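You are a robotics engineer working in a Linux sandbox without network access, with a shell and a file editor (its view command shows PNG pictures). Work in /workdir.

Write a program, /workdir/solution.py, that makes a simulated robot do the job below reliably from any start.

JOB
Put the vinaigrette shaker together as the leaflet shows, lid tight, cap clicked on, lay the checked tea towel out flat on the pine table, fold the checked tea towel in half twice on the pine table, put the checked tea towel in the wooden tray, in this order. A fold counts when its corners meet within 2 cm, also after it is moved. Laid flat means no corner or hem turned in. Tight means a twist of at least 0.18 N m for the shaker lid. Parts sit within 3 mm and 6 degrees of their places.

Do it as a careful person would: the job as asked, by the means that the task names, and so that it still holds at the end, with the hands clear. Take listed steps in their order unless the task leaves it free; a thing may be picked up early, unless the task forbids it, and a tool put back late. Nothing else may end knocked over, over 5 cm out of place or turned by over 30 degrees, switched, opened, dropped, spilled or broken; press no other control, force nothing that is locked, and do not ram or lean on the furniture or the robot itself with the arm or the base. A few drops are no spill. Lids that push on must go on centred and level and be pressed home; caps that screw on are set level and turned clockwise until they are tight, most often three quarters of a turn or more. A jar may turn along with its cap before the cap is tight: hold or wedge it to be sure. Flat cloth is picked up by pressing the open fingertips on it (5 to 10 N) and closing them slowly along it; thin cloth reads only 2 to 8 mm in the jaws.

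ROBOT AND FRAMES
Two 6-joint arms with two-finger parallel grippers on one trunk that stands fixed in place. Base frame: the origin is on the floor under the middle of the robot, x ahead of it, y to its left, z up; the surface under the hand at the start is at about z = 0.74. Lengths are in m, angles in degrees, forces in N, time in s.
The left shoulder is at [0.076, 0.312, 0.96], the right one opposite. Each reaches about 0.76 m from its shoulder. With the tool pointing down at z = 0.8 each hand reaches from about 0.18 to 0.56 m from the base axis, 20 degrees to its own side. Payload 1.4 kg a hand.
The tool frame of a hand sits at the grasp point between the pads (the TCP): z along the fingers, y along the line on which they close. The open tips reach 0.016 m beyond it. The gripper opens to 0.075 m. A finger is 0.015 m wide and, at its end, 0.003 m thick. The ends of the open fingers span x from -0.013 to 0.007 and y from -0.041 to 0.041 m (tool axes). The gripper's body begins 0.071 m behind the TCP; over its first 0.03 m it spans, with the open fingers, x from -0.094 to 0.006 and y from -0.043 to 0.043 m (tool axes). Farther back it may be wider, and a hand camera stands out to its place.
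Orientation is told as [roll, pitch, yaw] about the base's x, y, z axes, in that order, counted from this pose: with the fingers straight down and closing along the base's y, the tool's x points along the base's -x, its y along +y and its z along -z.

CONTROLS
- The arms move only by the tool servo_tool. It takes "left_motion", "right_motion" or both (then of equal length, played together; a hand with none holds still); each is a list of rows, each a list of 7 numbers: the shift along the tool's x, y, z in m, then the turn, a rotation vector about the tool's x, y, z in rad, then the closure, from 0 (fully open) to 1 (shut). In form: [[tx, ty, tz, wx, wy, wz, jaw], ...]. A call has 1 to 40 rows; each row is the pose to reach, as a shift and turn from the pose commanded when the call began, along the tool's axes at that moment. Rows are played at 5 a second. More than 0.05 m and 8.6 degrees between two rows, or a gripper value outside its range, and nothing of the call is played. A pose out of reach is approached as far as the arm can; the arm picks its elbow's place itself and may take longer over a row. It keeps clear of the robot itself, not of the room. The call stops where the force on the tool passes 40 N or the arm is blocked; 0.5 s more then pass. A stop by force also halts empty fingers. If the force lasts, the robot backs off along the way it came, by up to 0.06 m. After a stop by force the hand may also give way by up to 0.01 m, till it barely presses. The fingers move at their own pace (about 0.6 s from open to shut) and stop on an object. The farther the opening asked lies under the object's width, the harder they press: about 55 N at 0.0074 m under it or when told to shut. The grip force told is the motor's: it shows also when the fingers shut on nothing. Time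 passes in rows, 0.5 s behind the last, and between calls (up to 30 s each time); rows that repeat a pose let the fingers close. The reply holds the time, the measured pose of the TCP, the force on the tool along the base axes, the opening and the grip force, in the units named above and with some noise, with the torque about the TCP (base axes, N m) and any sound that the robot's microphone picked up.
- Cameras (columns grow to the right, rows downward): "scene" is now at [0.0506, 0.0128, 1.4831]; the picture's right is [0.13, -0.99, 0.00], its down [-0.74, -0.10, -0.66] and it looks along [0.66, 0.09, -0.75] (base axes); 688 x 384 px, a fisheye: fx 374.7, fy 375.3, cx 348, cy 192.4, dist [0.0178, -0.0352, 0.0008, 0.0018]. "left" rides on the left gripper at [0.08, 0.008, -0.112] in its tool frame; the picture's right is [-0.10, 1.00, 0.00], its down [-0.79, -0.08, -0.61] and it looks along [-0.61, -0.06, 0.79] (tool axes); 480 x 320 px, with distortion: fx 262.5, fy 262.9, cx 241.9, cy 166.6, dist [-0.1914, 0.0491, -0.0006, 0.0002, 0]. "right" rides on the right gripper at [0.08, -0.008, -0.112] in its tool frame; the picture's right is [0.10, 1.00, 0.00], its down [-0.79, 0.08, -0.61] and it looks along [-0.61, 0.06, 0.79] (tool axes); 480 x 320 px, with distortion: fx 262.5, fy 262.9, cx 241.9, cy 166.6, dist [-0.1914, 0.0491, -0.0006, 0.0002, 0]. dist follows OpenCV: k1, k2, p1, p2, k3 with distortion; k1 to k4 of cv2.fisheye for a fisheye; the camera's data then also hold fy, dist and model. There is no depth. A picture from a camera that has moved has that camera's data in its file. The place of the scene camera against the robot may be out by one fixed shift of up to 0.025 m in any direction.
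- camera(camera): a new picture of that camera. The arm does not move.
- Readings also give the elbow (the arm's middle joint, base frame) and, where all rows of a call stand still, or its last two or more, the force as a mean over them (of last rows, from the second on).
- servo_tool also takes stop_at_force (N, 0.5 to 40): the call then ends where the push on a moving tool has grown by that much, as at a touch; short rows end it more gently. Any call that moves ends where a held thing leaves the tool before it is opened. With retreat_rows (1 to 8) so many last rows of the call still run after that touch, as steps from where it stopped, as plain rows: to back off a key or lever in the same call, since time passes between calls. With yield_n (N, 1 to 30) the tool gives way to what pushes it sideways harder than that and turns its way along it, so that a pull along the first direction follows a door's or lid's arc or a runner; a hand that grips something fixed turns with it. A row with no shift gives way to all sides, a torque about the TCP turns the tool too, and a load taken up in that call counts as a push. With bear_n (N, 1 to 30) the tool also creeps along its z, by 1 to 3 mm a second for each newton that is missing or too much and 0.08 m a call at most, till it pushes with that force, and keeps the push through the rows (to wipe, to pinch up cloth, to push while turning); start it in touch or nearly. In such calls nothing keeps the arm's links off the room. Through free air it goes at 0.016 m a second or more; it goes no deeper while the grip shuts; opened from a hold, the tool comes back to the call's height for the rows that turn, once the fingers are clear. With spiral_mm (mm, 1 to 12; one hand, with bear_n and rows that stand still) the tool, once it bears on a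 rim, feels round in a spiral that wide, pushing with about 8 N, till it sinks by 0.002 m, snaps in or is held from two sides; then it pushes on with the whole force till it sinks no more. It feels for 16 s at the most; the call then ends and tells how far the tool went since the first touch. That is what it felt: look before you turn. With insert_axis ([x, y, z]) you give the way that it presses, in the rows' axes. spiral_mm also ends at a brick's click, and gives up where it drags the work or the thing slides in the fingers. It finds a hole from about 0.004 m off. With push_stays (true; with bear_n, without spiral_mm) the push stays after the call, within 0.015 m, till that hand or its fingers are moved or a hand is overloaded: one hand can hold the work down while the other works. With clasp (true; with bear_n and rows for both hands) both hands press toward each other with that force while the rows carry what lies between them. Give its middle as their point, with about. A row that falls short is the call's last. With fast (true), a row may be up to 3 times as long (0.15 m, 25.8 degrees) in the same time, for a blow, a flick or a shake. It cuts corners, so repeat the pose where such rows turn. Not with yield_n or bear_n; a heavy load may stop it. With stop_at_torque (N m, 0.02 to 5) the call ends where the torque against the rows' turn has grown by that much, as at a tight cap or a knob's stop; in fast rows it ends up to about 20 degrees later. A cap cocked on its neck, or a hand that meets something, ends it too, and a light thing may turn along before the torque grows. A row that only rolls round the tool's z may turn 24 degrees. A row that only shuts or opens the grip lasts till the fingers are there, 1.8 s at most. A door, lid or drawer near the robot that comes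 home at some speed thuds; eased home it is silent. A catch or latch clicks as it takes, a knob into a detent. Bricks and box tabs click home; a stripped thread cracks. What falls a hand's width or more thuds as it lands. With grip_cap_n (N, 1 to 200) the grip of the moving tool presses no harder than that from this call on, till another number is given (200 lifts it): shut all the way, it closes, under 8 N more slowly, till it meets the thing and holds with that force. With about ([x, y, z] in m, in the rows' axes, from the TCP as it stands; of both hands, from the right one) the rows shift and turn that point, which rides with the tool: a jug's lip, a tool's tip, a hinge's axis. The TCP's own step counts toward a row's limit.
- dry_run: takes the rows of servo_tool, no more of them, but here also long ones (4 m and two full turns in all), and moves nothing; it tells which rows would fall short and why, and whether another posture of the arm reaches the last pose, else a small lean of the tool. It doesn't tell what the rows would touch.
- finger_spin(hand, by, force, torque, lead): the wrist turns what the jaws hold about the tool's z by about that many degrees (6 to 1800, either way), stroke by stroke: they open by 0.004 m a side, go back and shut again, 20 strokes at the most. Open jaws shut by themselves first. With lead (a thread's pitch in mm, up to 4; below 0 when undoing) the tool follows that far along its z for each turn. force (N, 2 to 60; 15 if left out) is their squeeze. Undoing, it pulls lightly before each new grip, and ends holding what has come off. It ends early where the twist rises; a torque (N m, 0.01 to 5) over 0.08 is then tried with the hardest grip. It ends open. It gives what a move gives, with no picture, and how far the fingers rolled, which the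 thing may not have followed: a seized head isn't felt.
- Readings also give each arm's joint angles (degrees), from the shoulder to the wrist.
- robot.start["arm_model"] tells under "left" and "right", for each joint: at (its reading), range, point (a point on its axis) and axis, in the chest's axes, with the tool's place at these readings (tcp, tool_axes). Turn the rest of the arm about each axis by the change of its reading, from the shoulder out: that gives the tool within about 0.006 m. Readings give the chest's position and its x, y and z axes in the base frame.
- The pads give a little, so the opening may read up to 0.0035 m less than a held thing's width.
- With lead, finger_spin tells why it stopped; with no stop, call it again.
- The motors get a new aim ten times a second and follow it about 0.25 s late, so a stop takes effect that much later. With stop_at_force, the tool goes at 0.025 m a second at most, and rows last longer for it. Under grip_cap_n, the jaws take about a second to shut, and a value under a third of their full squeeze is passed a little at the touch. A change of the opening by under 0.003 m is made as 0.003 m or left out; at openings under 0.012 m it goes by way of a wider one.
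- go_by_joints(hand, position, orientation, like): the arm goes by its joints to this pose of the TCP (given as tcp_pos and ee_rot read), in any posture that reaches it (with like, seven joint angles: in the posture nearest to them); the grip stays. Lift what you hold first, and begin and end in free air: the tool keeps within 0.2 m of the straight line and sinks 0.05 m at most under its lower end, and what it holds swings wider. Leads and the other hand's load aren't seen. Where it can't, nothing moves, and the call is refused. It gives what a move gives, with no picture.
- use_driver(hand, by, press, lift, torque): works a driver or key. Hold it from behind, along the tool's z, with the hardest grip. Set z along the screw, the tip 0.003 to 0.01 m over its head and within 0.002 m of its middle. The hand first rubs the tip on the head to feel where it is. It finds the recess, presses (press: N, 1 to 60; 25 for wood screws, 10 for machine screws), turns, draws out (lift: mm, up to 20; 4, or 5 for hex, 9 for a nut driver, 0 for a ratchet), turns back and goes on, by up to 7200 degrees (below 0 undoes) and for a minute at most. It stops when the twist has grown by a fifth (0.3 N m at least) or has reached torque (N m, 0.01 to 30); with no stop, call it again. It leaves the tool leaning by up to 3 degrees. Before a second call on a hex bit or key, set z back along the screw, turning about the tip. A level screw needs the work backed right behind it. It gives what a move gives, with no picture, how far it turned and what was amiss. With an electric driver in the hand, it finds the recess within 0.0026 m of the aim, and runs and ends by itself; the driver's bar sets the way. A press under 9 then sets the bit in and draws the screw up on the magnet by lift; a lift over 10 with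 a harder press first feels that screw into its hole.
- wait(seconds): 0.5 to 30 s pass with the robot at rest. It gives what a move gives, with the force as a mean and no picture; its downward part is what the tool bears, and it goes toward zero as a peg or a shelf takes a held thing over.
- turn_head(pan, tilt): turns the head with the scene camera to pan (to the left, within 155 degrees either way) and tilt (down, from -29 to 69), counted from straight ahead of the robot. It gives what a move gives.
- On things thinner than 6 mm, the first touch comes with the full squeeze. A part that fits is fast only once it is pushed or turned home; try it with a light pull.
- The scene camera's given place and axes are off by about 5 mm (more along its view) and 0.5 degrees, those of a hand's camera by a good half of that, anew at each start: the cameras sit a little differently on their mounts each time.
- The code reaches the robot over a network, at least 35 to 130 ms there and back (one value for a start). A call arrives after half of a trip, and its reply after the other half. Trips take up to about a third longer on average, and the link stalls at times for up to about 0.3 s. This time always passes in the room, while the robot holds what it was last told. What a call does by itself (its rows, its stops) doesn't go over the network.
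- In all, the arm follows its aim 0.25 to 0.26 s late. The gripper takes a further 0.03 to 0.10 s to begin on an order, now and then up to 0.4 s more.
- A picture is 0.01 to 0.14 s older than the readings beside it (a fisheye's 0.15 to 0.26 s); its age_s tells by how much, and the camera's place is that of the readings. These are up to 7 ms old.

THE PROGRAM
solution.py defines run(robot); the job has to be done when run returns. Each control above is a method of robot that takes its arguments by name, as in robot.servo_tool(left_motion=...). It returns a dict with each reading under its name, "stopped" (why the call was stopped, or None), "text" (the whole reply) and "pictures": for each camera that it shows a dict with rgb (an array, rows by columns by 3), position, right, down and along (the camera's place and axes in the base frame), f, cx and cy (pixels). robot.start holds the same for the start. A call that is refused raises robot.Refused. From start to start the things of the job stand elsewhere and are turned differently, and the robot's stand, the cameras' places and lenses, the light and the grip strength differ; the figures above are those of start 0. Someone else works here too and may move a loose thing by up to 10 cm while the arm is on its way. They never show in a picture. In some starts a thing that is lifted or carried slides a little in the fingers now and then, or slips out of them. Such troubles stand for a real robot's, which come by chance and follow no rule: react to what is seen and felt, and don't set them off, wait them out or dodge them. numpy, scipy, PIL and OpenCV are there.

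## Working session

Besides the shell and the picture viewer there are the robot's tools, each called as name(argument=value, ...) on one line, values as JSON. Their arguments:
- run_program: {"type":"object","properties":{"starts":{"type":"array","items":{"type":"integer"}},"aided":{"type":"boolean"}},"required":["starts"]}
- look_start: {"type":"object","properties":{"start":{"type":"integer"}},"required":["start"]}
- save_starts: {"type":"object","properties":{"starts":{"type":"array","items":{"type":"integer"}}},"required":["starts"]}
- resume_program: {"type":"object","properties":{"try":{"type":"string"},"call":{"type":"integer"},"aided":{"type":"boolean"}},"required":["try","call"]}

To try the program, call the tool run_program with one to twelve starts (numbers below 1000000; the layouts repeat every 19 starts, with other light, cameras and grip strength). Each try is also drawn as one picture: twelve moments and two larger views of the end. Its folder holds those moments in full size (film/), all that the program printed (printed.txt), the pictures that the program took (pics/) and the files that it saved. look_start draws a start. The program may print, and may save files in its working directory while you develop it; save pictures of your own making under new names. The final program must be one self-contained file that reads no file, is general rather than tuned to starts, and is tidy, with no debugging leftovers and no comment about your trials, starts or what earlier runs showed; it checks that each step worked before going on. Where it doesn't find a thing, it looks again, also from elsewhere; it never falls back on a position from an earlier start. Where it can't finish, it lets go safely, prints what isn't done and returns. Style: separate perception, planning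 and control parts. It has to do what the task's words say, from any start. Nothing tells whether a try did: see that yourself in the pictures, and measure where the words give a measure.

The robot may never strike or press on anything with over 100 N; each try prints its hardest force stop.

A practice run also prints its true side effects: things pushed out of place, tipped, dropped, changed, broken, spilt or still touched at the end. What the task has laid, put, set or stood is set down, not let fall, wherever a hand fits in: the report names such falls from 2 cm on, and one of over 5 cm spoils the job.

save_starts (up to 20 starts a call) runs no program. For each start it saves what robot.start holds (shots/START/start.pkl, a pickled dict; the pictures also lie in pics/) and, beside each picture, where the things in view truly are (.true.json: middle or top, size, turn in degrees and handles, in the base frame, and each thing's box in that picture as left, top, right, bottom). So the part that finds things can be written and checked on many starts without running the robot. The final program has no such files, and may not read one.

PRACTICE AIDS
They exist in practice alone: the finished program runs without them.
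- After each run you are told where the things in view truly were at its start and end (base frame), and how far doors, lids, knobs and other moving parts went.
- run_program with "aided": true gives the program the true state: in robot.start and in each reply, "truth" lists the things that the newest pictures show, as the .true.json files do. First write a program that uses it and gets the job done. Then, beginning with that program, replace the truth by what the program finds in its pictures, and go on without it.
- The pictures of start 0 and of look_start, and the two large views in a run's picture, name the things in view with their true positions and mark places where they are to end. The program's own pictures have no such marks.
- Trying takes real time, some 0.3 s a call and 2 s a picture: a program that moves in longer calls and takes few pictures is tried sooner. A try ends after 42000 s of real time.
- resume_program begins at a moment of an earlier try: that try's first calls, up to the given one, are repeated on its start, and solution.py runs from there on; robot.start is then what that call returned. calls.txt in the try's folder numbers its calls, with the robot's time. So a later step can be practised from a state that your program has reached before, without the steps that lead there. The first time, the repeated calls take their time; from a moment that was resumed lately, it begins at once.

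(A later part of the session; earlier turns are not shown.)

```bash
cd /workdir/dev; python3 p.py 129 5 0.65 3 0; grep "flap\|hangs\|lower" ../runs/129_start159/trace.txt | cut -c1-200
```

```text
16
[297] flap [-37, -36, -4] {0: [-34, -32, -14], 1: [-20, -40, -22]}
[299] flap [-30, -35, -4] {0: [-25, -28, -17], 1: [-2, -42, -20]}
[302] flap [-33, -25, -4] {0: [-30, -19, -14], 1: [9, -41, -21]}
[319] hangs uv [[0, 0], [59, 235], [69, 82], [28, -64]] z [391, 161, 1, 69] max 404
[321] lower [(False, 103, [-19, 227, 0], {}), (np.True_, 98, [53, -39, 0], {3: [0, -2, 6]})]
[323] hangs uv [[0, 0], [44, 238], [69, 127], [24, -52]] z [386, 163, 1, 66] max 411
[325] lower [(False, 97, [-1, 287, 0], {}), (np.True_, 95, [52, -42, 0], {3: [-1, 0, 6]})]
[327] hangs uv [[0, 0], [46, 244], [68, 128], [16, -55]] z [387, 164, 1, 69] max 412
[329] lower [(False, 96, [-2, 289, 0], {}), (np.True_, 98, [49, -40, 0], {3: [-1, -1, 6]})]
    corner, yaw = self.lay_lower_half()
  File "solution.py", line 3166, in lay_lower_half
```

View /workdir/view/a.png

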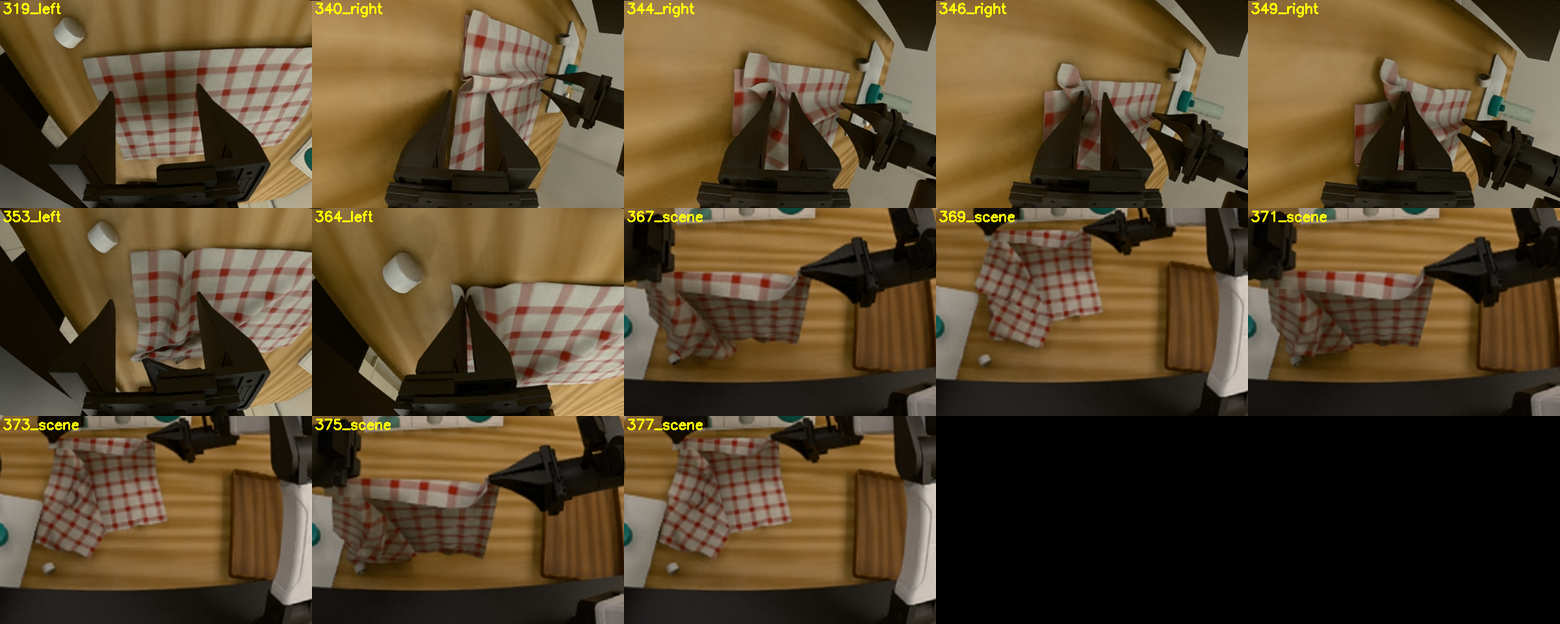

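```bash
cd /workdir/dev; cat > m1.py <<'E'
from env import *
tiles=[]
for r,word in (('121','free'),('122','free'),('123','free'),('124','free'),('125','free'),('126','free')):
    log=load_log(r+'_start159'); 
    base=load_log('109_start159',False) if not tiles else base
    layout=unplain(pickle.loads(base['states']['afold1'][1]))[2][0]
    n=int([l for l in log['lines'] if word in l][0][1:4]); v=[v for v in log['views'] if v.call==n][0]
    tips=v.hand.to_base(TIPS); c=Cloth(v,layout,patch(tips,0.07))
    im=np.dstack([v.from_above(v.rgb[...,k].astype(np.float32),c.grid,CLOTH_LEVEL) for k in range(3)]); im=(im*(255 if im.max()<2 else 1)).clip(0,255).astype(np.uint8)
    im=cv2.resize(im,None,fx=2,fy=2)
    for p in c.grid.cells(c.contour): cv2.circle(im,(int(p[1]*2),int(p[0]*2)),0,(0,255,0))
    tiles.append(im); print(r,mm(v.pose.p-tips),mm(tips[2]-TABLE))
cv2.imwrite('/workdir/view/a.png',np.hstack(tiles)[...,::-1])
E
python3 m1.py
```

```text
121 [9, -112, 107] 58
122 [8, -112, 107] 57
123 [9, -111, 108] 56
124 [9, -111, 108] 56
125 [9, -111, 108] 58
126 [10, -111, 108] 58
```

View /workdir/view/a.png

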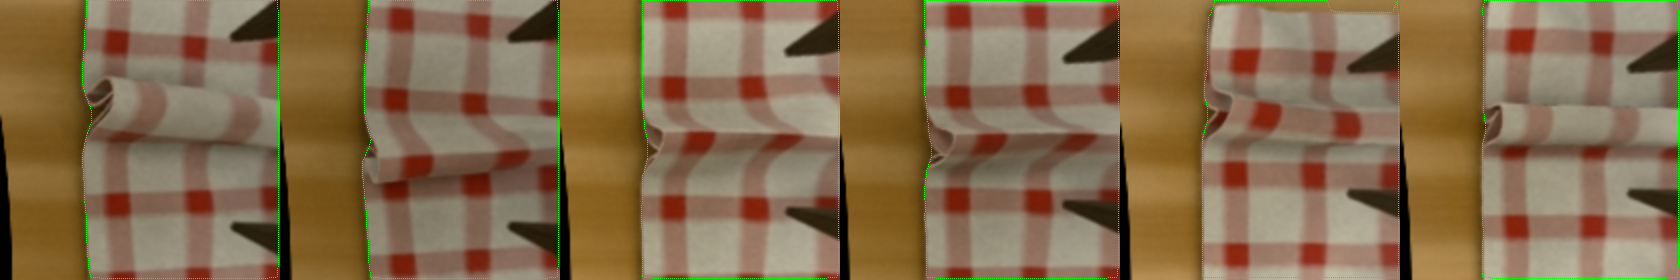

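```bash
cd /workdir/dev; python3 - <<'E'
from ed import *
f='62_folds.py'
cut(f,'    def reach_under(','    def pinch_crease(','''    def reach_under(self, mouth, yaw):
        """Slips a finger into the ruck, lifts the hems on it, runs it along them to their corners and shuts the hand."""
        right, along, across = self.rig.right, heading(yaw), heading(yaw + 90)
        start = scooping(mouth - across * 0.015, yaw, 0.03)
        self.rig.straight({right: right.pose.raised(0.008)}, pace=0.006, hold=0)
        self.rig.straight({right: right.target.raised(0.03)}, pace=0.012, hold=0)
        self.rig.straight({right: start.shifted(UP * 0.03 - across * 0.01)}, hold=0)
        sag = self.press_on({right: start}, 0.03, 5, 0.0015)[right]
        spy("mouth", right)  #DBG
        self.rig.straight({right: start.shifted(across * 0.035 + UP * (sag + 0.001))}, pace=0.006)
        spy("in", right)  #DBG
        self.rig.straight({right: scooping(mouth + across * 0.03 + UP * (sag + 0.036), yaw, 0.018, 63)}, pace=0.008, gap=0.018)
        spy("up", right)  #DBG
        end = mouth + across * 0.04 + along * (0.045 - self.RUCK) + UP * (sag + 0.036)
        self.rig.straight({right: scooping(end, yaw, 0.018, 63, 15)}, pace=0.005, hold=3)
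        for _ in range(2):
            if (rest := self.flap(yaw) - self.FLAP) < 0.005:
                break
            self.rig.straight({right: right.target.shifted((0.1 * across - along) * min(rest, 0.025))}, pace=0.005, hold=3)
        self.work_jaws({right: right.target}, 0, rows=4)
        self.grips[right] = Grip(station_of(right), yaw, sag)
        self.check_grips()

''')
sub(f,"RUCK, BITE, FLAP = 0.085, 0.01, 0.02","RUCK, BITE, FLAP = 0.115, 0.01, 0.02\n    GATHER = 0.02")
sub(f,"-90, 0.016, 10)}, 0.06)","-90, 0.016, 10)}, 0.074)")
sub(f,"for arm in self.rig.arms}, 0.03, rows=4","for arm in self.rig.arms}, 0.074 - self.GATHER, rows=4")
sub(f,"np.clip(0.255 - corner[0], 0.014, 0.035), max(lane(self.layout)[0] + self.TRAY_ROOM - corner[1], 0)","0.006, max(lane(self.layout)[0] + 0.13 - corner[1], 0)")
sub(f,'near_truth(tips, 0.1))  #DBG','near_truth(tips, 0.1), level=0)  #DBG')
f='32_cloth_planning.py'
sub(f,"def scooping(point, yaw, gap):","def scooping(point, yaw, gap, lean=45, slant=0):")
sub(f,"    It leans so that its camera keeps off the robot.","    A `slant` of the fingers along the hem keeps the hand's camera off the robot.")
sub(f,"tool_axes(yaw, 45, yaw + 90) @ rotation(vec(0, 20, 0))","tool_axes(yaw, lean, yaw + 90) @ rotation(vec(0, slant, 0))")
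open('y9.py','a').write('''
def takes(job,*options):
    rig=job.rig; L,R=rig.arms
    for job.GATHER in options:
        S=Sheet(job.survey(),0); a=C(); ORD[0]=np.lexsort((a[:,2],a[:,0]>a[:,0].mean())); trace('f1',job.GATHER,one(S.yaw),mm(S.corner(-1,-1).tip),level=0)
        job.reach_under(job.raise_ruck(S),S.yaw); job.flap(S.yaw); job.grips.clear()
        rig.relax(L); rig.straight({L:L.target.raised(0.04)},pace=0.012,hold=0)
        rig.straight({R:scooping(S.corner(-1,-1).tip+vec(0.025,0.018,0.008),S.yaw,0,45,20)},pace=0.01); rig.straight({R:R.target.raised(0.004)},gap=0.012); rig.straight({R:R.target.shifted(vec(0.01,-0.03,0.01))},pace=0.008)
        job.release(L,R); park(rig)
''')
E
B='takes(job,0.02,0.016,0.024)'; ./mk.sh y9.py SecondFold "$B" 109_start159:afold1; python3 dry.py y9.py SecondFold "job.flap=lambda y:0.03; takes(job,0.02)" 109_start159:afold1 2>&1 | cut -c1-110| grep -v "guard 0.02[3-9] .* 0.0[3-9]"
```

```text
resume 109_start159 call 269 t 692.8
[0] f1 0.02 [7 -1] [7 4] z [1 5 1 2] [237, -140, 740]
rows 225
```

resume_program(try="109_start159", call=269, aided=true)

```text
start 159: the program ran to its end; ended at 743 s after 26 calls; force stops 1, the hardest at 40 N; side effects: checked towel is still touched; picture: runs/130_start159/film.png
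truly, at the start (base frame, m): vinaigrette shaker middle [0.412, 0.199, 0.807], turned 68.0 degrees; strainer insert middle [0.397, 0.331, 0.754], turned -109.0 degrees; shaker lid middle [0.308, 0.271, 0.766], turned 86.0 degrees; spout cap middle [0.28, 0.192, 0.753], turned -58.0 degrees; checked tea towel middle [0.34, -0.112, 0.767], its own corners [[0.363, -0.172, 0.741], [0.219, -0.064, 0.741], [0.258, -0.163, 0.745], [0.501, -0.062, 0.741]], 16% lying open; pine table top [0.535, -0.1, 0.74], turned -90.0 degrees; linen tray top [0.331, -0.417, 0.745], turned -102.0 degrees; prep board middle [0.312, 0.282, 0.743], turned -100.0 degrees; wooden tray middle [0.331, -0.417, 0.755], turned -102.0 degrees
truly, at the end (base frame, m): vinaigrette shaker middle [0.346, 0.449, 0.8], turned 108.0 degrees; strainer insert middle [0.397, 0.331, 0.754], turned -109.0 degrees; shaker lid middle [0.315, 0.288, 0.766], turned 83.0 degrees; spout cap middle [0.242, 0.142, 0.753], turned 121.0 degrees; checked tea towel middle [0.416, -0.021, 0.743], its own corners [[0.248, -0.141, 0.745], [0.256, -0.143, 0.741], [0.591, -0.134, 0.741], [0.584, -0.138, 0.742]], 49% lying open; pine table top [0.535, -0.1, 0.74], turned -90.0 degrees; linen tray top [0.331, -0.417, 0.745], turned -102.0 degrees; prep board middle [0.312, 0.282, 0.743], turned -100.0 degrees; wooden tray middle [0.331, -0.417, 0.755], turned -102.0 degrees; shaker leaflet middle [0.758, -0.026, 0.873], turned -87.0 degrees
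[270] f1 0.02 [7 -1] [7 4] z [1 5 1 2] [237, -140, 740]
[295] :
       ~~~~~~~~~~~^^^^^^^^^^^^^^^^^^^^^^^^^^^^^^^
  File "solution.py", line 2081, in _servo
    raise Trouble(f"the arm was stopped: {stopped}")
<run_path>.Trouble: the arm was stopped: stopped in row 6 (right hand): the force on the tool passed its limit at 40 N (the readings are from after the stop); the commanded pose is now the measured one

real 176 calls 295
```

```bash
cd /workdir/dev; python3 p.py 130 7 0.5 0 0 right
```

```text
2
```

View /workdir/view/a.png

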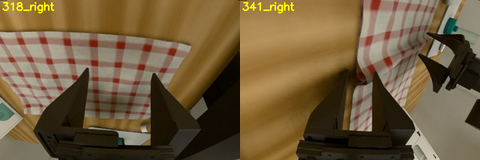

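```bash
cd /workdir/dev; python3 - <<'E'
from env import *
log=load_log('130_start159',False)
for n,(name,a,r) in list(enumerate(log['calls']))[-9:]:
    if name!='camera': print(n+270,len(a.get('right_motion',[])),np.round([x[6] for x in a.get('right_motion',[])][::2],2),r['right_tcp_pos'],r['right_force'],r['right_torque'],r['right_opening'],r['right_grip_force'])
print([l for l in log['lines']][-5:-1])
E
```

```text
287 3 [0.6 0.6] [0.3537, -0.1502, 0.7808] [0.8, -0.9, 0.8] [0.0, -0.02, 0.04] 0.0299 0.1
288 11 [0.6 0.6 0.6 0.6 0.6 0.6] [0.3518, -0.1511, 0.7827] [0.3, -1.6, 1.8] [-0.09, 0.01, 0.02] 0.0299 0.0
289 11 [0.6 0.6 0.6 0.6 0.6 0.6] [0.3538, -0.1521, 0.7819] [0.8, -0.9, 2.3] [-0.05, 0.02, -0.02] 0.0299 0.0
290 11 [0.6 0.6 0.6 0.6 0.6 0.6] [0.3501, -0.1516, 0.7783] [-1.0, -0.1, 0.2] [-0.04, 0.02, 0.03] 0.0299 0.0
291 11 [0.6 0.6 0.6 0.6 0.6 0.6] [0.3531, -0.152, 0.7832] [0.5, -0.8, 1.0] [-0.04, 0.0, 0.01] 0.0299 0.1
292 6 [0.6 0.6 0.6] [0.3488, -0.1514, 0.7624] [-2.3, -0.9, 1.9] [-0.08, -0.05, 0.05] 0.0299 0.1
293 4 [0.6 0.6] [0.3488, -0.1516, 0.7621] [-2.6, -3.0, 5.1] [-0.02, -0.05, 0.02] 0.0299 0.1
295 9 [0.6 0.6 0.6 0.6 0.6] [0.351, -0.1428, 0.7623] [-1.9, 1.4, 0.8] [-0.01, -0.03, 0.0] 0.0299 0.1
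['[291] settle [(2.1)]', '[293] pressed [([-5, 2, 2], (4.5))]', '[294] mouth [[248, -141, 5], [256, -143, 1], [591, -134, 1], [584, -138, 2]] [([-5, 3, -3], {})]', '[295]    > stopped in row 6 (right hand): the force on the tool passed its limit at 40 N (the readings are from after the stop); the commanded pose is now the measured one']
```

```bash
cd /workdir/dev; python3 - <<'E'
from ed import *
f='62_folds.py'
sub(f,'''        self.rig.straight({right: start.shifted(across * 0.035 + UP * (sag + 0.001))}, pace=0.006)
''','''        for spare in (0.002, 0.004):
            self.rig.straight({right: start.raised(sag + spare)}, least=2, free=False)
            if not self.rig.straight({right: right.target.shifted(across * 0.035)}, pace=0.005, stop_at_force=8):
                break
        trace("entered", spare, mm(right.pose.p - start.p), mm(sag), level=0)  #DBG
''')
E
B='takes(job,0.02,0.016,0.024)'; ./mk.sh y9.py SecondFold "$B" 109_start159:afold1
```

```text
resume 109_start159 call 269 t 692.8
```

resume_program(try="109_start159", call=269, aided=true)

```text
start 159: the program ran to its end; ended at 759 s after 35 calls; force stops 0; side effects: checked towel is still touched; picture: runs/131_start159/film.png
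truly, at the start (base frame, m): vinaigrette shaker middle [0.412, 0.199, 0.807], turned 68.0 degrees; strainer insert middle [0.397, 0.331, 0.754], turned -109.0 degrees; shaker lid middle [0.308, 0.271, 0.766], turned 86.0 degrees; spout cap middle [0.28, 0.192, 0.753], turned -58.0 degrees; checked tea towel middle [0.34, -0.112, 0.767], its own corners [[0.363, -0.172, 0.741], [0.219, -0.064, 0.741], [0.258, -0.163, 0.745], [0.501, -0.062, 0.741]], 16% lying open; pine table top [0.535, -0.1, 0.74], turned -90.0 degrees; linen tray top [0.331, -0.417, 0.745], turned -102.0 degrees; prep board middle [0.312, 0.282, 0.743], turned -100.0 degrees; wooden tray middle [0.331, -0.417, 0.755], turned -102.0 degrees
truly, at the end (base frame, m): vinaigrette shaker middle [0.346, 0.449, 0.8], turned 108.0 degrees; strainer insert middle [0.397, 0.331, 0.754], turned -109.0 degrees; shaker lid middle [0.315, 0.288, 0.766], turned 83.0 degrees; spout cap middle [0.242, 0.142, 0.753], turned 121.0 degrees; checked tea towel middle [0.409, -0.02, 0.744], its own corners [[0.248, -0.143, 0.746], [0.256, -0.146, 0.741], [0.59, -0.135, 0.741], [0.539, -0.149, 0.741]], 49% lying open; pine table top [0.535, -0.1, 0.74], turned -90.0 degrees; linen tray top [0.331, -0.417, 0.745], turned -102.0 degrees; prep board middle [0.312, 0.282, 0.743], turned -100.0 degrees; wooden tray middle [0.331, -0.417, 0.755], turned -102.0 degrees; shaker leaflet middle [0.758, -0.026, 0.873], turned -87.0 degrees
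[270] f1 0.02 [7 -1] [7 4] z [1 5 1 2] [237, -140, 740]
[296] entered 0.002 [1, 38, 8] 2
[301] flap [-49, -79, -4] {0: [-44, -50, -40], 1: [-36, -53, -45]}
[303] flap [-24, -77, -4] {0: [-7, -48, -41], 1: [1, -51, -46]}
[304]  job.flap(S.yaw); job.grips.clear()
    ~~~~~~~~~~~~~~~^^^^^^^^^^^^^^^^^^^^^^^^^
  File "solution.py", line 3132, in reach_under
    self.check_grips()
    ~~~~~~~~~~~~~~~~^^
  File "solution.py", line 2758, in check_grips
    raise Dropped(f"the {arm.name} hand has no hold on the towel")
<run_path>.Dropped: the right hand has no hold on the towel

real 264 calls 304
```

```bash
cd /workdir/dev; python3 p.py 131 6 0.55 0 0 right
```

```text
6
```

View /workdir/view/a.png

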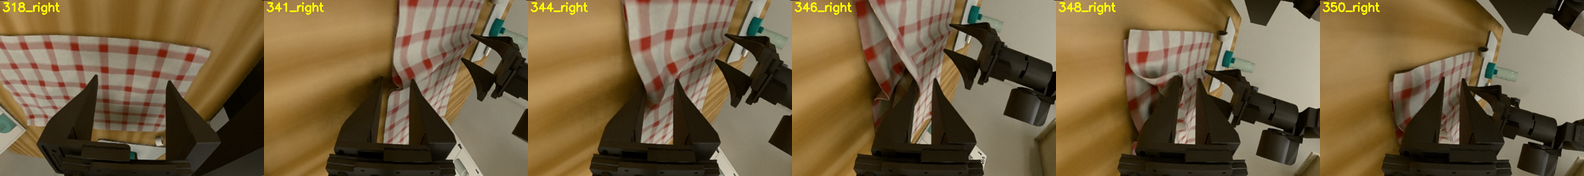

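```bash
cd /workdir/dev; sed -n 1,62p src/30_planning.py; python3 - <<'E'
from env import *
for gap in (0.075,0.05,0.03,0):
  for lean in (45,50,55,58,62):
    o=[]
    for sl in (0,15,22):
        p=scooping(vec(0.3,0,TABLE),0,gap,lean,sl); P=gripper_points(gap); P=P[0] if isinstance(P,tuple) else P; q=p.to_base(P[P[:,2]<-0.02]); o.append((mm(q[:,2].min()-TABLE),mm(q[q[:,2]<TABLE+0.036,1].min(initial=0))))
    print(gap,lean,o)
E
```

```text
# ======================================================================================
# Planning
# ======================================================================================

WIDEST = 0.075
OVERHEAD = 0.935
PLATFORM_FRONT, PLATFORM_TOP = 0.137, 0.89


def box_points(x, y, z):
    """Points all over the faces of a box, given its three ranges."""
    points = np.stack(np.meshgrid(*(np.linspace(*span, int((span[1] - span[0]) / 0.012) + 2) for span in (x, y, z))), -1)
    inner = np.zeros(points.shape[:3], bool)
    inner[1:-1, 1:-1, 1:-1] = True
    return points[~inner]


BODY_BOXES = [((-0.095, 0.012), (-0.08, 0.08), (-0.16, -0.066)), ((0.02, 0.095), (-0.022, 0.022), (-0.14, -0.097))]
BODY_POINTS = np.vstack([box_points(*box) for box in BODY_BOXES])
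SNUG_BOXES = [((-0.095, 0.008), (-0.045, 0.045), (-0.16, -0.07)), ((-0.08, -0.008), (-0.08, 0.08), (-0.14, -0.09)), BODY_BOXES[1]]
SNUG_POINTS = np.vstack([box_points(*box) for box in SNUG_BOXES])[::3]
BODY_CORNERS = np.array([corner for box in SNUG_BOXES for corner in itertools.product(*box)])


def gripper_points(gap):
    """Points on the gripper, in the tool frame. Each finger is a wedge that widens backward."""
    fingers = []
    for z in np.arange(0.016, -0.066, -0.008):
        back = np.interp(z, (-0.065, -0.022, 0, 0.016), (-0.09, -0.04, -0.02, -0.009))
        for x in np.linspace(back, 0.006, int(-back / 0.009) + 2):
            fingers += [(x, side * (gap / 2 + out), z) for side in (-1, 1) for out in (0, 0.003 + 0.28 * (0.016 - z))]
    return np.vstack([fingers, BODY_POINTS])


def platform_gaps(points):
    return np.maximum(points[:, 0] - PLATFORM_FRONT, points[:, 2] - PLATFORM_TOP)


class Room:
    """What a gripper has to keep clear of."""

    def __init__(self, layout, parts, heap=True):
        heights = layout.heights * (layout.heights > BOARD_HEIGHT)
        if heap:
            depth = WORKTOP.cell * ndimage.distance_transform_edt(layout.heap)
            heights = np.maximum(heights, np.minimum(2 * depth, 0.075))
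        self.layout = layout
        points = np.vstack([WORKTOP.points(TABLE + heights)[heights > 0]] + [part.surface() for part in parts])
        self.tree, self.plan = cKDTree(points), cKDTree(points[:, :2])

    def distance(self, points):
        """How far the nearest of the points is from anything but the table, up to 3 cm."""
        return min(self.tree.query(points, distance_upper_bound=0.03)[0].min(), platform_gaps(points).min(), 0.03)

    def clearance(self, pose, gap):
        """The same for a gripper. Its fingertips may come near the table, the rest of it not."""
        local = gripper_points(gap)
        points = pose.to_base(local)
        over = points[:, 2] - TABLE - BOARD_HEIGHT * (self.layout.board.distance(points) < 0)
        return min(self.distance(points), (over + 0.008 * (local[:, 2] > -0.01)).min())
0.075 45 [(20, -87), (10, -93), (0, -93)]
0.075 50 [(16, -98), (4, -105), (-5, -106)]
0.075 55 [(13, -119), (-2, -120), (-10, -122)]
0.075 58 [(9, -131), (-5, -134), (-13, -134)]
0.075 62 [(3, -154), (-10, -154), (-17, -154)]
0.05 45 [(20, -104), (1, -111), (-9, -110)]
0.05 50 [(12, -124), (-5, -125), (-14, -124)]
0.05 55 [(4, -136), (-12, -144), (-20, -143)]
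0.05 58 [(-1, -157), (-16, -157), (-23, -158)]
0.05 62 [(-8, -180), (-21, -178), (-28, -173)]
0.03 45 [(13, -119), (-6, -125), (-16, -125)]
0.03 50 [(4, -139), (-13, -140), (-22, -141)]
0.03 55 [(-5, -161), (-20, -161), (-28, -161)]
0.03 58 [(-10, -173), (-24, -175), (-32, -176)]
0.03 62 [(-17, -185), (-30, -183), (-36, -178)]
0 45 [(3, -138), (-16, -146), (-26, -146)]
0 50 [(-7, -158), (-24, -164), (-34, -164)]
0 55 [(-17, -179), (-32, -187), (-40, -182)]
0 58 [(-23, -191), (-37, -188), (-45, -184)]
0 62 [(-30, -192), (-43, -190), (-50, -185)]
```

```bash
cd /workdir/dev; wc -l src/*.py; cat src/62_folds.py
```

```text
   216 src/10_geometry.py
   257 src/20_view.py
   104 src/22_calibration.py
    70 src/23_layout.py
   401 src/24_parts.py
   238 src/26_cloth.py
   340 src/30_planning.py
   301 src/32_cloth_planning.py
   275 src/40_control.py
    37 src/50_job.py
   359 src/52_shaker.py
   424 src/60_towel.py
   198 src/62_folds.py
    35 src/64_stow.py
  3255 total


class FirstFold(ClothHandler):
    """Halves the towel by lifting it along its middle, so that both halves hang, and laying it down again."""

    WAY, PULL = 80, 2.5

    def take_middle(self, sheet):
        """Pinches the middles of the long hems. Returns the length between the hands."""
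        for arm, aside in zip(self.rig.arms, (-0.001, -0.004)):
            ridge = Ridge(vec(-arm.side * sheet.size[0] / 2, aside), 90 - 90 * arm.side)
            self.pinch(*self.press_ridges(sheet, {arm: ridge}, 0.06))
        return norm((fingertips(self.rig.left) - fingertips(self.rig.right))[:2])

    def lift(self, height):
        starts = {arm: station_of(arm) for arm in self.rig.arms}
        across = unit(at_height(starts[self.rig.left].point - starts[self.rig.right].point, 0))
        for level, pace in ((0.03, 0.008), (height, 0.02)):
            self.carry({arm: [replace(start, point=at_height(start.point, TABLE + level + self.grips[arm].sag))]
                        for arm, start in starts.items()}, pace, hold=0, push={arm: across * arm.side * self.PULL for arm in starts})

    def lay(self, span, drop):
        """Lays both hanging halves out toward the board. The fingers end pointing back at them."""
        crease, along = vec(0.41, min(lane(self.layout)[1] - 0.06, 0.06), TABLE), heading(self.WAY)
        stations = laying(drop, 0.025, 0.015)
        stations[0] = stations[0][0], drop + 0.045
        outward = {arm: heading(self.WAY + 90 * arm.side) for arm in self.rig.arms}
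        ways = {arm: [self.grips[arm].station(crease + way * span / 2 + along * ahead + UP * height, bearing(-way),
                                              -along * np.interp(height, (0.02, 0.1), (40, 0))) for ahead, height in stations]
                for arm, way in outward.items()}
        push = {arm: way * self.PULL for arm, way in outward.items()}
        self.carry({arm: way[:1] for arm, way in ways.items()}, 0.02, hold=5, push=push)
        self.carry({arm: way[1:] for arm, way in ways.items()}, 0.012, push=push)

    def leave_crease(self):
        """Lets go of the crease and wipes it over."""
        arms = self.rig.arms
        self.rig.relax(*arms)
        self.grips.clear()
        self.work_jaws({arm: arm.target for arm in arms}, 0.02, rows=4)
        self.carry({arm: [replace(station_of(arm), point=station_of(arm).point + heading(self.WAY) * 0.05)] for arm in arms}, 0.012)
        self.release(*arms, gap=0.02)
        park(self.rig)

    def fold(self, sheet):
        """Folds the flat sheet and returns the halved one."""
        span, drop = self.take_middle(sheet), sheet.half(1) - 0.022
        self.lift(drop + 0.045)
        self.lay(span, drop)
        self.leave_crease()
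        return Sheet(self.survey(), 0)


class SecondFold(ClothHandler):
    """Halves the towel again: hangs it by its near end, lays the far end down and brings the held end over it.

    A pinch from above would shift the two loose layers against each other, so the right hand takes them by their faces.
    """

    RUCK, BITE, FLAP = 0.115, 0.01, 0.02
    GATHER = 0.02
    PINCH_GAP, PINCHED, PINCH_INSET = 0.04, 0.044, 0.014
    TRAY_ROOM, PULL = 0.15, 2

    def raise_ruck(self, sheet):
        """Gathers a ruck across the sheet, near its end and clear of the tray. Returns the place of its mouth."""
        (left, right), along = self.rig.arms, self.RUCK - sheet.size[0] / 2
        self.press_ridges(sheet, {right: Ridge(vec(along, -sheet.size[1] / 2), 90, 0.025, 13, 6),
                                  left: Ridge(vec(along, sheet.size[1] / 2), -90, 0.016, 10)}, 0.074)
        corner = sheet.corner(-1, -1).tip
        shift = vec(0.006, max(lane(self.layout)[0] + 0.13 - corner[1], 0), 0)
        self.work_jaws({arm: arm.target.shifted(shift) for arm in self.rig.arms}, 0.074 - self.GATHER, rows=4 + round(shift[1] / 0.008))
        return at_height(fingertips(right) - heading(sheet.yaw + 90) * 0.025, TABLE)

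    def flap(self, yaw):
        """How far the corner that the right hand has reached under stands out beside its fingertips."""
        tips = fingertips(self.rig.right)
        cloth = self.glance(self.rig.right, tips)
        corner = cloth.tip_toward(heading(yaw + 205), tips, 0.1)
        if corner is None:
            raise Trouble("the towel is not where it was")
        trace("flap", mm(cloth.raised(corner.tip, tips[2] - 0.004) - tips), near_truth(tips, 0.1), level=0)  #DBG
        return (tips - cloth.raised(corner.tip, tips[2] - 0.004)) @ heading(yaw)

    def reach_under(self, mouth, yaw):
        """Slips a finger into the ruck, lifts the hems on it, runs it along them to their corners and shuts the hand."""
        right, along, across = self.rig.right, heading(yaw), heading(yaw + 90)
        start = scooping(mouth - across * 0.015, yaw, 0.03)
        self.rig.straight({right: right.pose.raised(0.008)}, pace=0.006, hold=0)
        self.rig.straight({right: right.target.raised(0.03)}, pace=0.012, hold=0)
        self.rig.straight({right: start.shifted(UP * 0.03 - across * 0.01)}, hold=0)
        sag = self.press_on({right: start}, 0.03, 5, 0.0015)[right]
        spy("mouth", right)  #DBG
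        for spare in (0.002, 0.004):
            self.rig.straight({right: start.raised(sag + spare)}, least=2, free=False)
            if not self.rig.straight({right: right.target.shifted(across * 0.035)}, pace=0.005, stop_at_force=8):
                break
        trace("entered", spare, mm(right.pose.p - start.p), mm(sag), level=0)  #DBG
        spy("in", right)  #DBG
        self.rig.straight({right: scooping(mouth + across * 0.03 + UP * (sag + 0.036), yaw, 0.018, 63)}, pace=0.008, gap=0.018)
        spy("up", right)  #DBG
        end = mouth + across * 0.04 + along * (0.045 - self.RUCK) + UP * (sag + 0.036)
        self.rig.straight({right: scooping(end, yaw, 0.018, 63, 15)}, pace=0.005, hold=3)
        for _ in range(2):
            if (rest := self.flap(yaw) - self.FLAP) < 0.005:
                break
            self.rig.straight({right: right.target.shifted((0.1 * across - along) * min(rest, 0.025))}, pace=0.005, hold=3)
        self.work_jaws({right: right.target}, 0, rows=4)
        self.grips[right] = Grip(station_of(right), yaw, sag)
        self.check_grips()

    def pinch_crease(self, corner, yaw):
        """Takes the near end of the first crease with the left hand."""
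        left = self.rig.left
        self.rig.relax(left)
        self.rig.straight({left: left.target.raised(0.04)}, pace=0.012, hold=0)
        inside = heading(yaw) * (self.PINCHED - self.PINCH_GAP / 2) - heading(yaw + 90) * self.PINCH_INSET
        pose = plan_ridge(left, corner + inside, yaw - 90, self.room, self.PINCH_GAP, 10, 22)
        if pose is None:
            raise Trouble("the towel's edge is out of reach")
        self.rig.straight({left: overhead(left, pose, pose.p[2] + 0.065)}, hold=3, gap=WIDEST)
        seen = self.glance(left, corner).corner_toward(heading(yaw + 135), corner, 0.06)
        if seen is None:
            raise Trouble("the towel is not where it was")
        sags = self.press_on({left: pose.shifted(seen.tip - corner)}, self.PINCH_GAP, 9)
        self.level([left], self.PINCH_GAP)
        self.pinch({left: yaw}, sags)

    def sweep(self, corner, yaw, way, pace, hold=3):
        """Takes the held edge along a way of (distance from a corner, height, slope at which the cloth leaves it)."""
        (left, right), along, across = self.rig.arms, heading(yaw), heading(yaw + 90)
        ways = {left: [], right: []}
        for (ahead, height, slope), arm in itertools.product(way, ways):
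            inward = rotation(across * slope) @ along
            point = corner + along * ahead + UP * height + inward * self.spots[arm][0] + across * self.spots[arm][1]
            station = self.grips[arm].station(point, yaw)
            ways[arm].append(station.toward(Station(station.point, yaw - 90, heading(yaw + 85) * 70), slope / 90 * (arm is right)))
        self.carry(ways, pace, hold=hold, push={arm: across * arm.side * self.PULL for arm in ways})

    def lay_lower_half(self):
        """Hangs the towel and lays its far end out. Returns the corner of its loose hems and the bearing of these."""
        low, high = lane(self.layout)
        place = vec(0.31, min(low + self.TRAY_ROOM + 0.03, high - 0.27), TABLE)
        for _ in range(3):
            self.sweep(place, 0, [(-0.04, 0.385, 90)], 0.025, hold=5)
            spy("hanging"); trace("hangs", *uv(0))  #DBG
            self.sweep(place, 0, [(-0.035, 0.347, 90), (0.01, 0.323, 90), (0.12, 0.275, 90), (0.245, 0.18, 90), (0.2, 0.176, 90)], 0.016)
            cloth = self.survey()
            ends = [cloth.corner_toward(heading(way)) for way in (135, -135)]
            trace("lower", [(e.sound, round(e.angle), mm(e.tip - place), near_truth(e.tip)) for e in ends if e])  #DBG
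            if all(end and end.sound for end in ends) and abs(norm(ends[0].tip - ends[1].tip) - USUAL_TOWEL[1] / 2) < 0.02:
                return ends[1].tip, bearing(ends[0].tip - ends[1].tip) - 90
        raise Trouble("the towel's far end does not lie down flat")

    def lay_upper_half(self, corner, yaw):
        """Lays the held end on the other, and again with the crease elsewhere till their corners meet."""
        right, rise = self.rig.right, 0.011
        for _ in range(4):
            self.sweep(corner, yaw, folding_over(rise), 0.012)
            edge = fingertips(right) - heading(yaw) * self.spots[right][0] - heading(yaw + 90) * self.BITE
            lower = self.glance(right, edge).tip_toward(heading(yaw - 120), edge, 0.07)
            if lower is None:
                raise Trouble("the towel is not where it was")
            corner, jut, aside = lower.tip, (edge - lower.tip) @ heading(yaw), (edge - lower.tip) @ heading(yaw + 90)
            trace("over", mm(rise), mm((jut, aside)), "true", two(yaw), level=0)  #DBG
            if abs(jut) < 0.005 and abs(aside) < 0.006:
                return
            rise += jut / 1.6
            self.sweep(corner, yaw, [(0.06, 0.08, 32), (0.13, 0.135, 72)], 0.016, hold=0)
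        raise Trouble("the corners of the second fold do not come to meet")

    def leave_end(self, yaw):
        """The left hand opens toward the edge, so that its ridge unfolds, and the right one slips out sideways."""
        left, right = self.rig.arms
        self.rig.relax(left, right)
        self.grips.clear()
        self.work_jaws({right: right.target.raised(0.003)}, 0.014, rows=3)
        self.rig.straight({right: right.target.shifted(heading(yaw - 90) * 0.04 + UP * 0.005)}, pace=0.006, hold=0)
        self.work_jaws({left: left.target.shifted(-heading(yaw) * self.PINCH_GAP / 2)}, self.PINCH_GAP, rows=6)
        self.release(left, right, gap=self.PINCH_GAP)
        park(self.rig)

    def take_end(self, sheet):
        left, right = self.rig.arms
        self.reach_under(self.raise_ruck(sheet), sheet.yaw)
        self.spots = {right: (self.flap(sheet.yaw), self.BITE), left: (self.PINCHED, 2 * sheet.half(1) - self.PINCH_INSET)}
        self.pinch_crease(at_height(fingertips(left), TABLE) + rotation(UP * sheet.yaw) @ vec(0.015 - self.RUCK, 0.016, 0), sheet.yaw)
        mark("held2", self); keep("spots", list(self.spots.values()), sheet.yaw)  #DBG
        corner = at_height(fingertips(left), TABLE) - rotation(UP * sheet.yaw) @ vec(self.PINCH_GAP / 2, self.spots[left][1], 0)
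        self.sweep(corner, sheet.yaw, [(0, 0.06, 25), (0.04, 0.16, 90), (0.04, 0.27, 90)], 0.02, hold=0)

    def fold(self, sheet):
        """Folds the halved sheet and returns the quartered one, with its axis running from the corners to the new crease."""
        self.take_end(sheet)
        corner, yaw = self.lay_lower_half()
        self.lay_upper_half(corner, yaw)
        self.leave_end(yaw)
        return Sheet(self.survey(), yaw)
```

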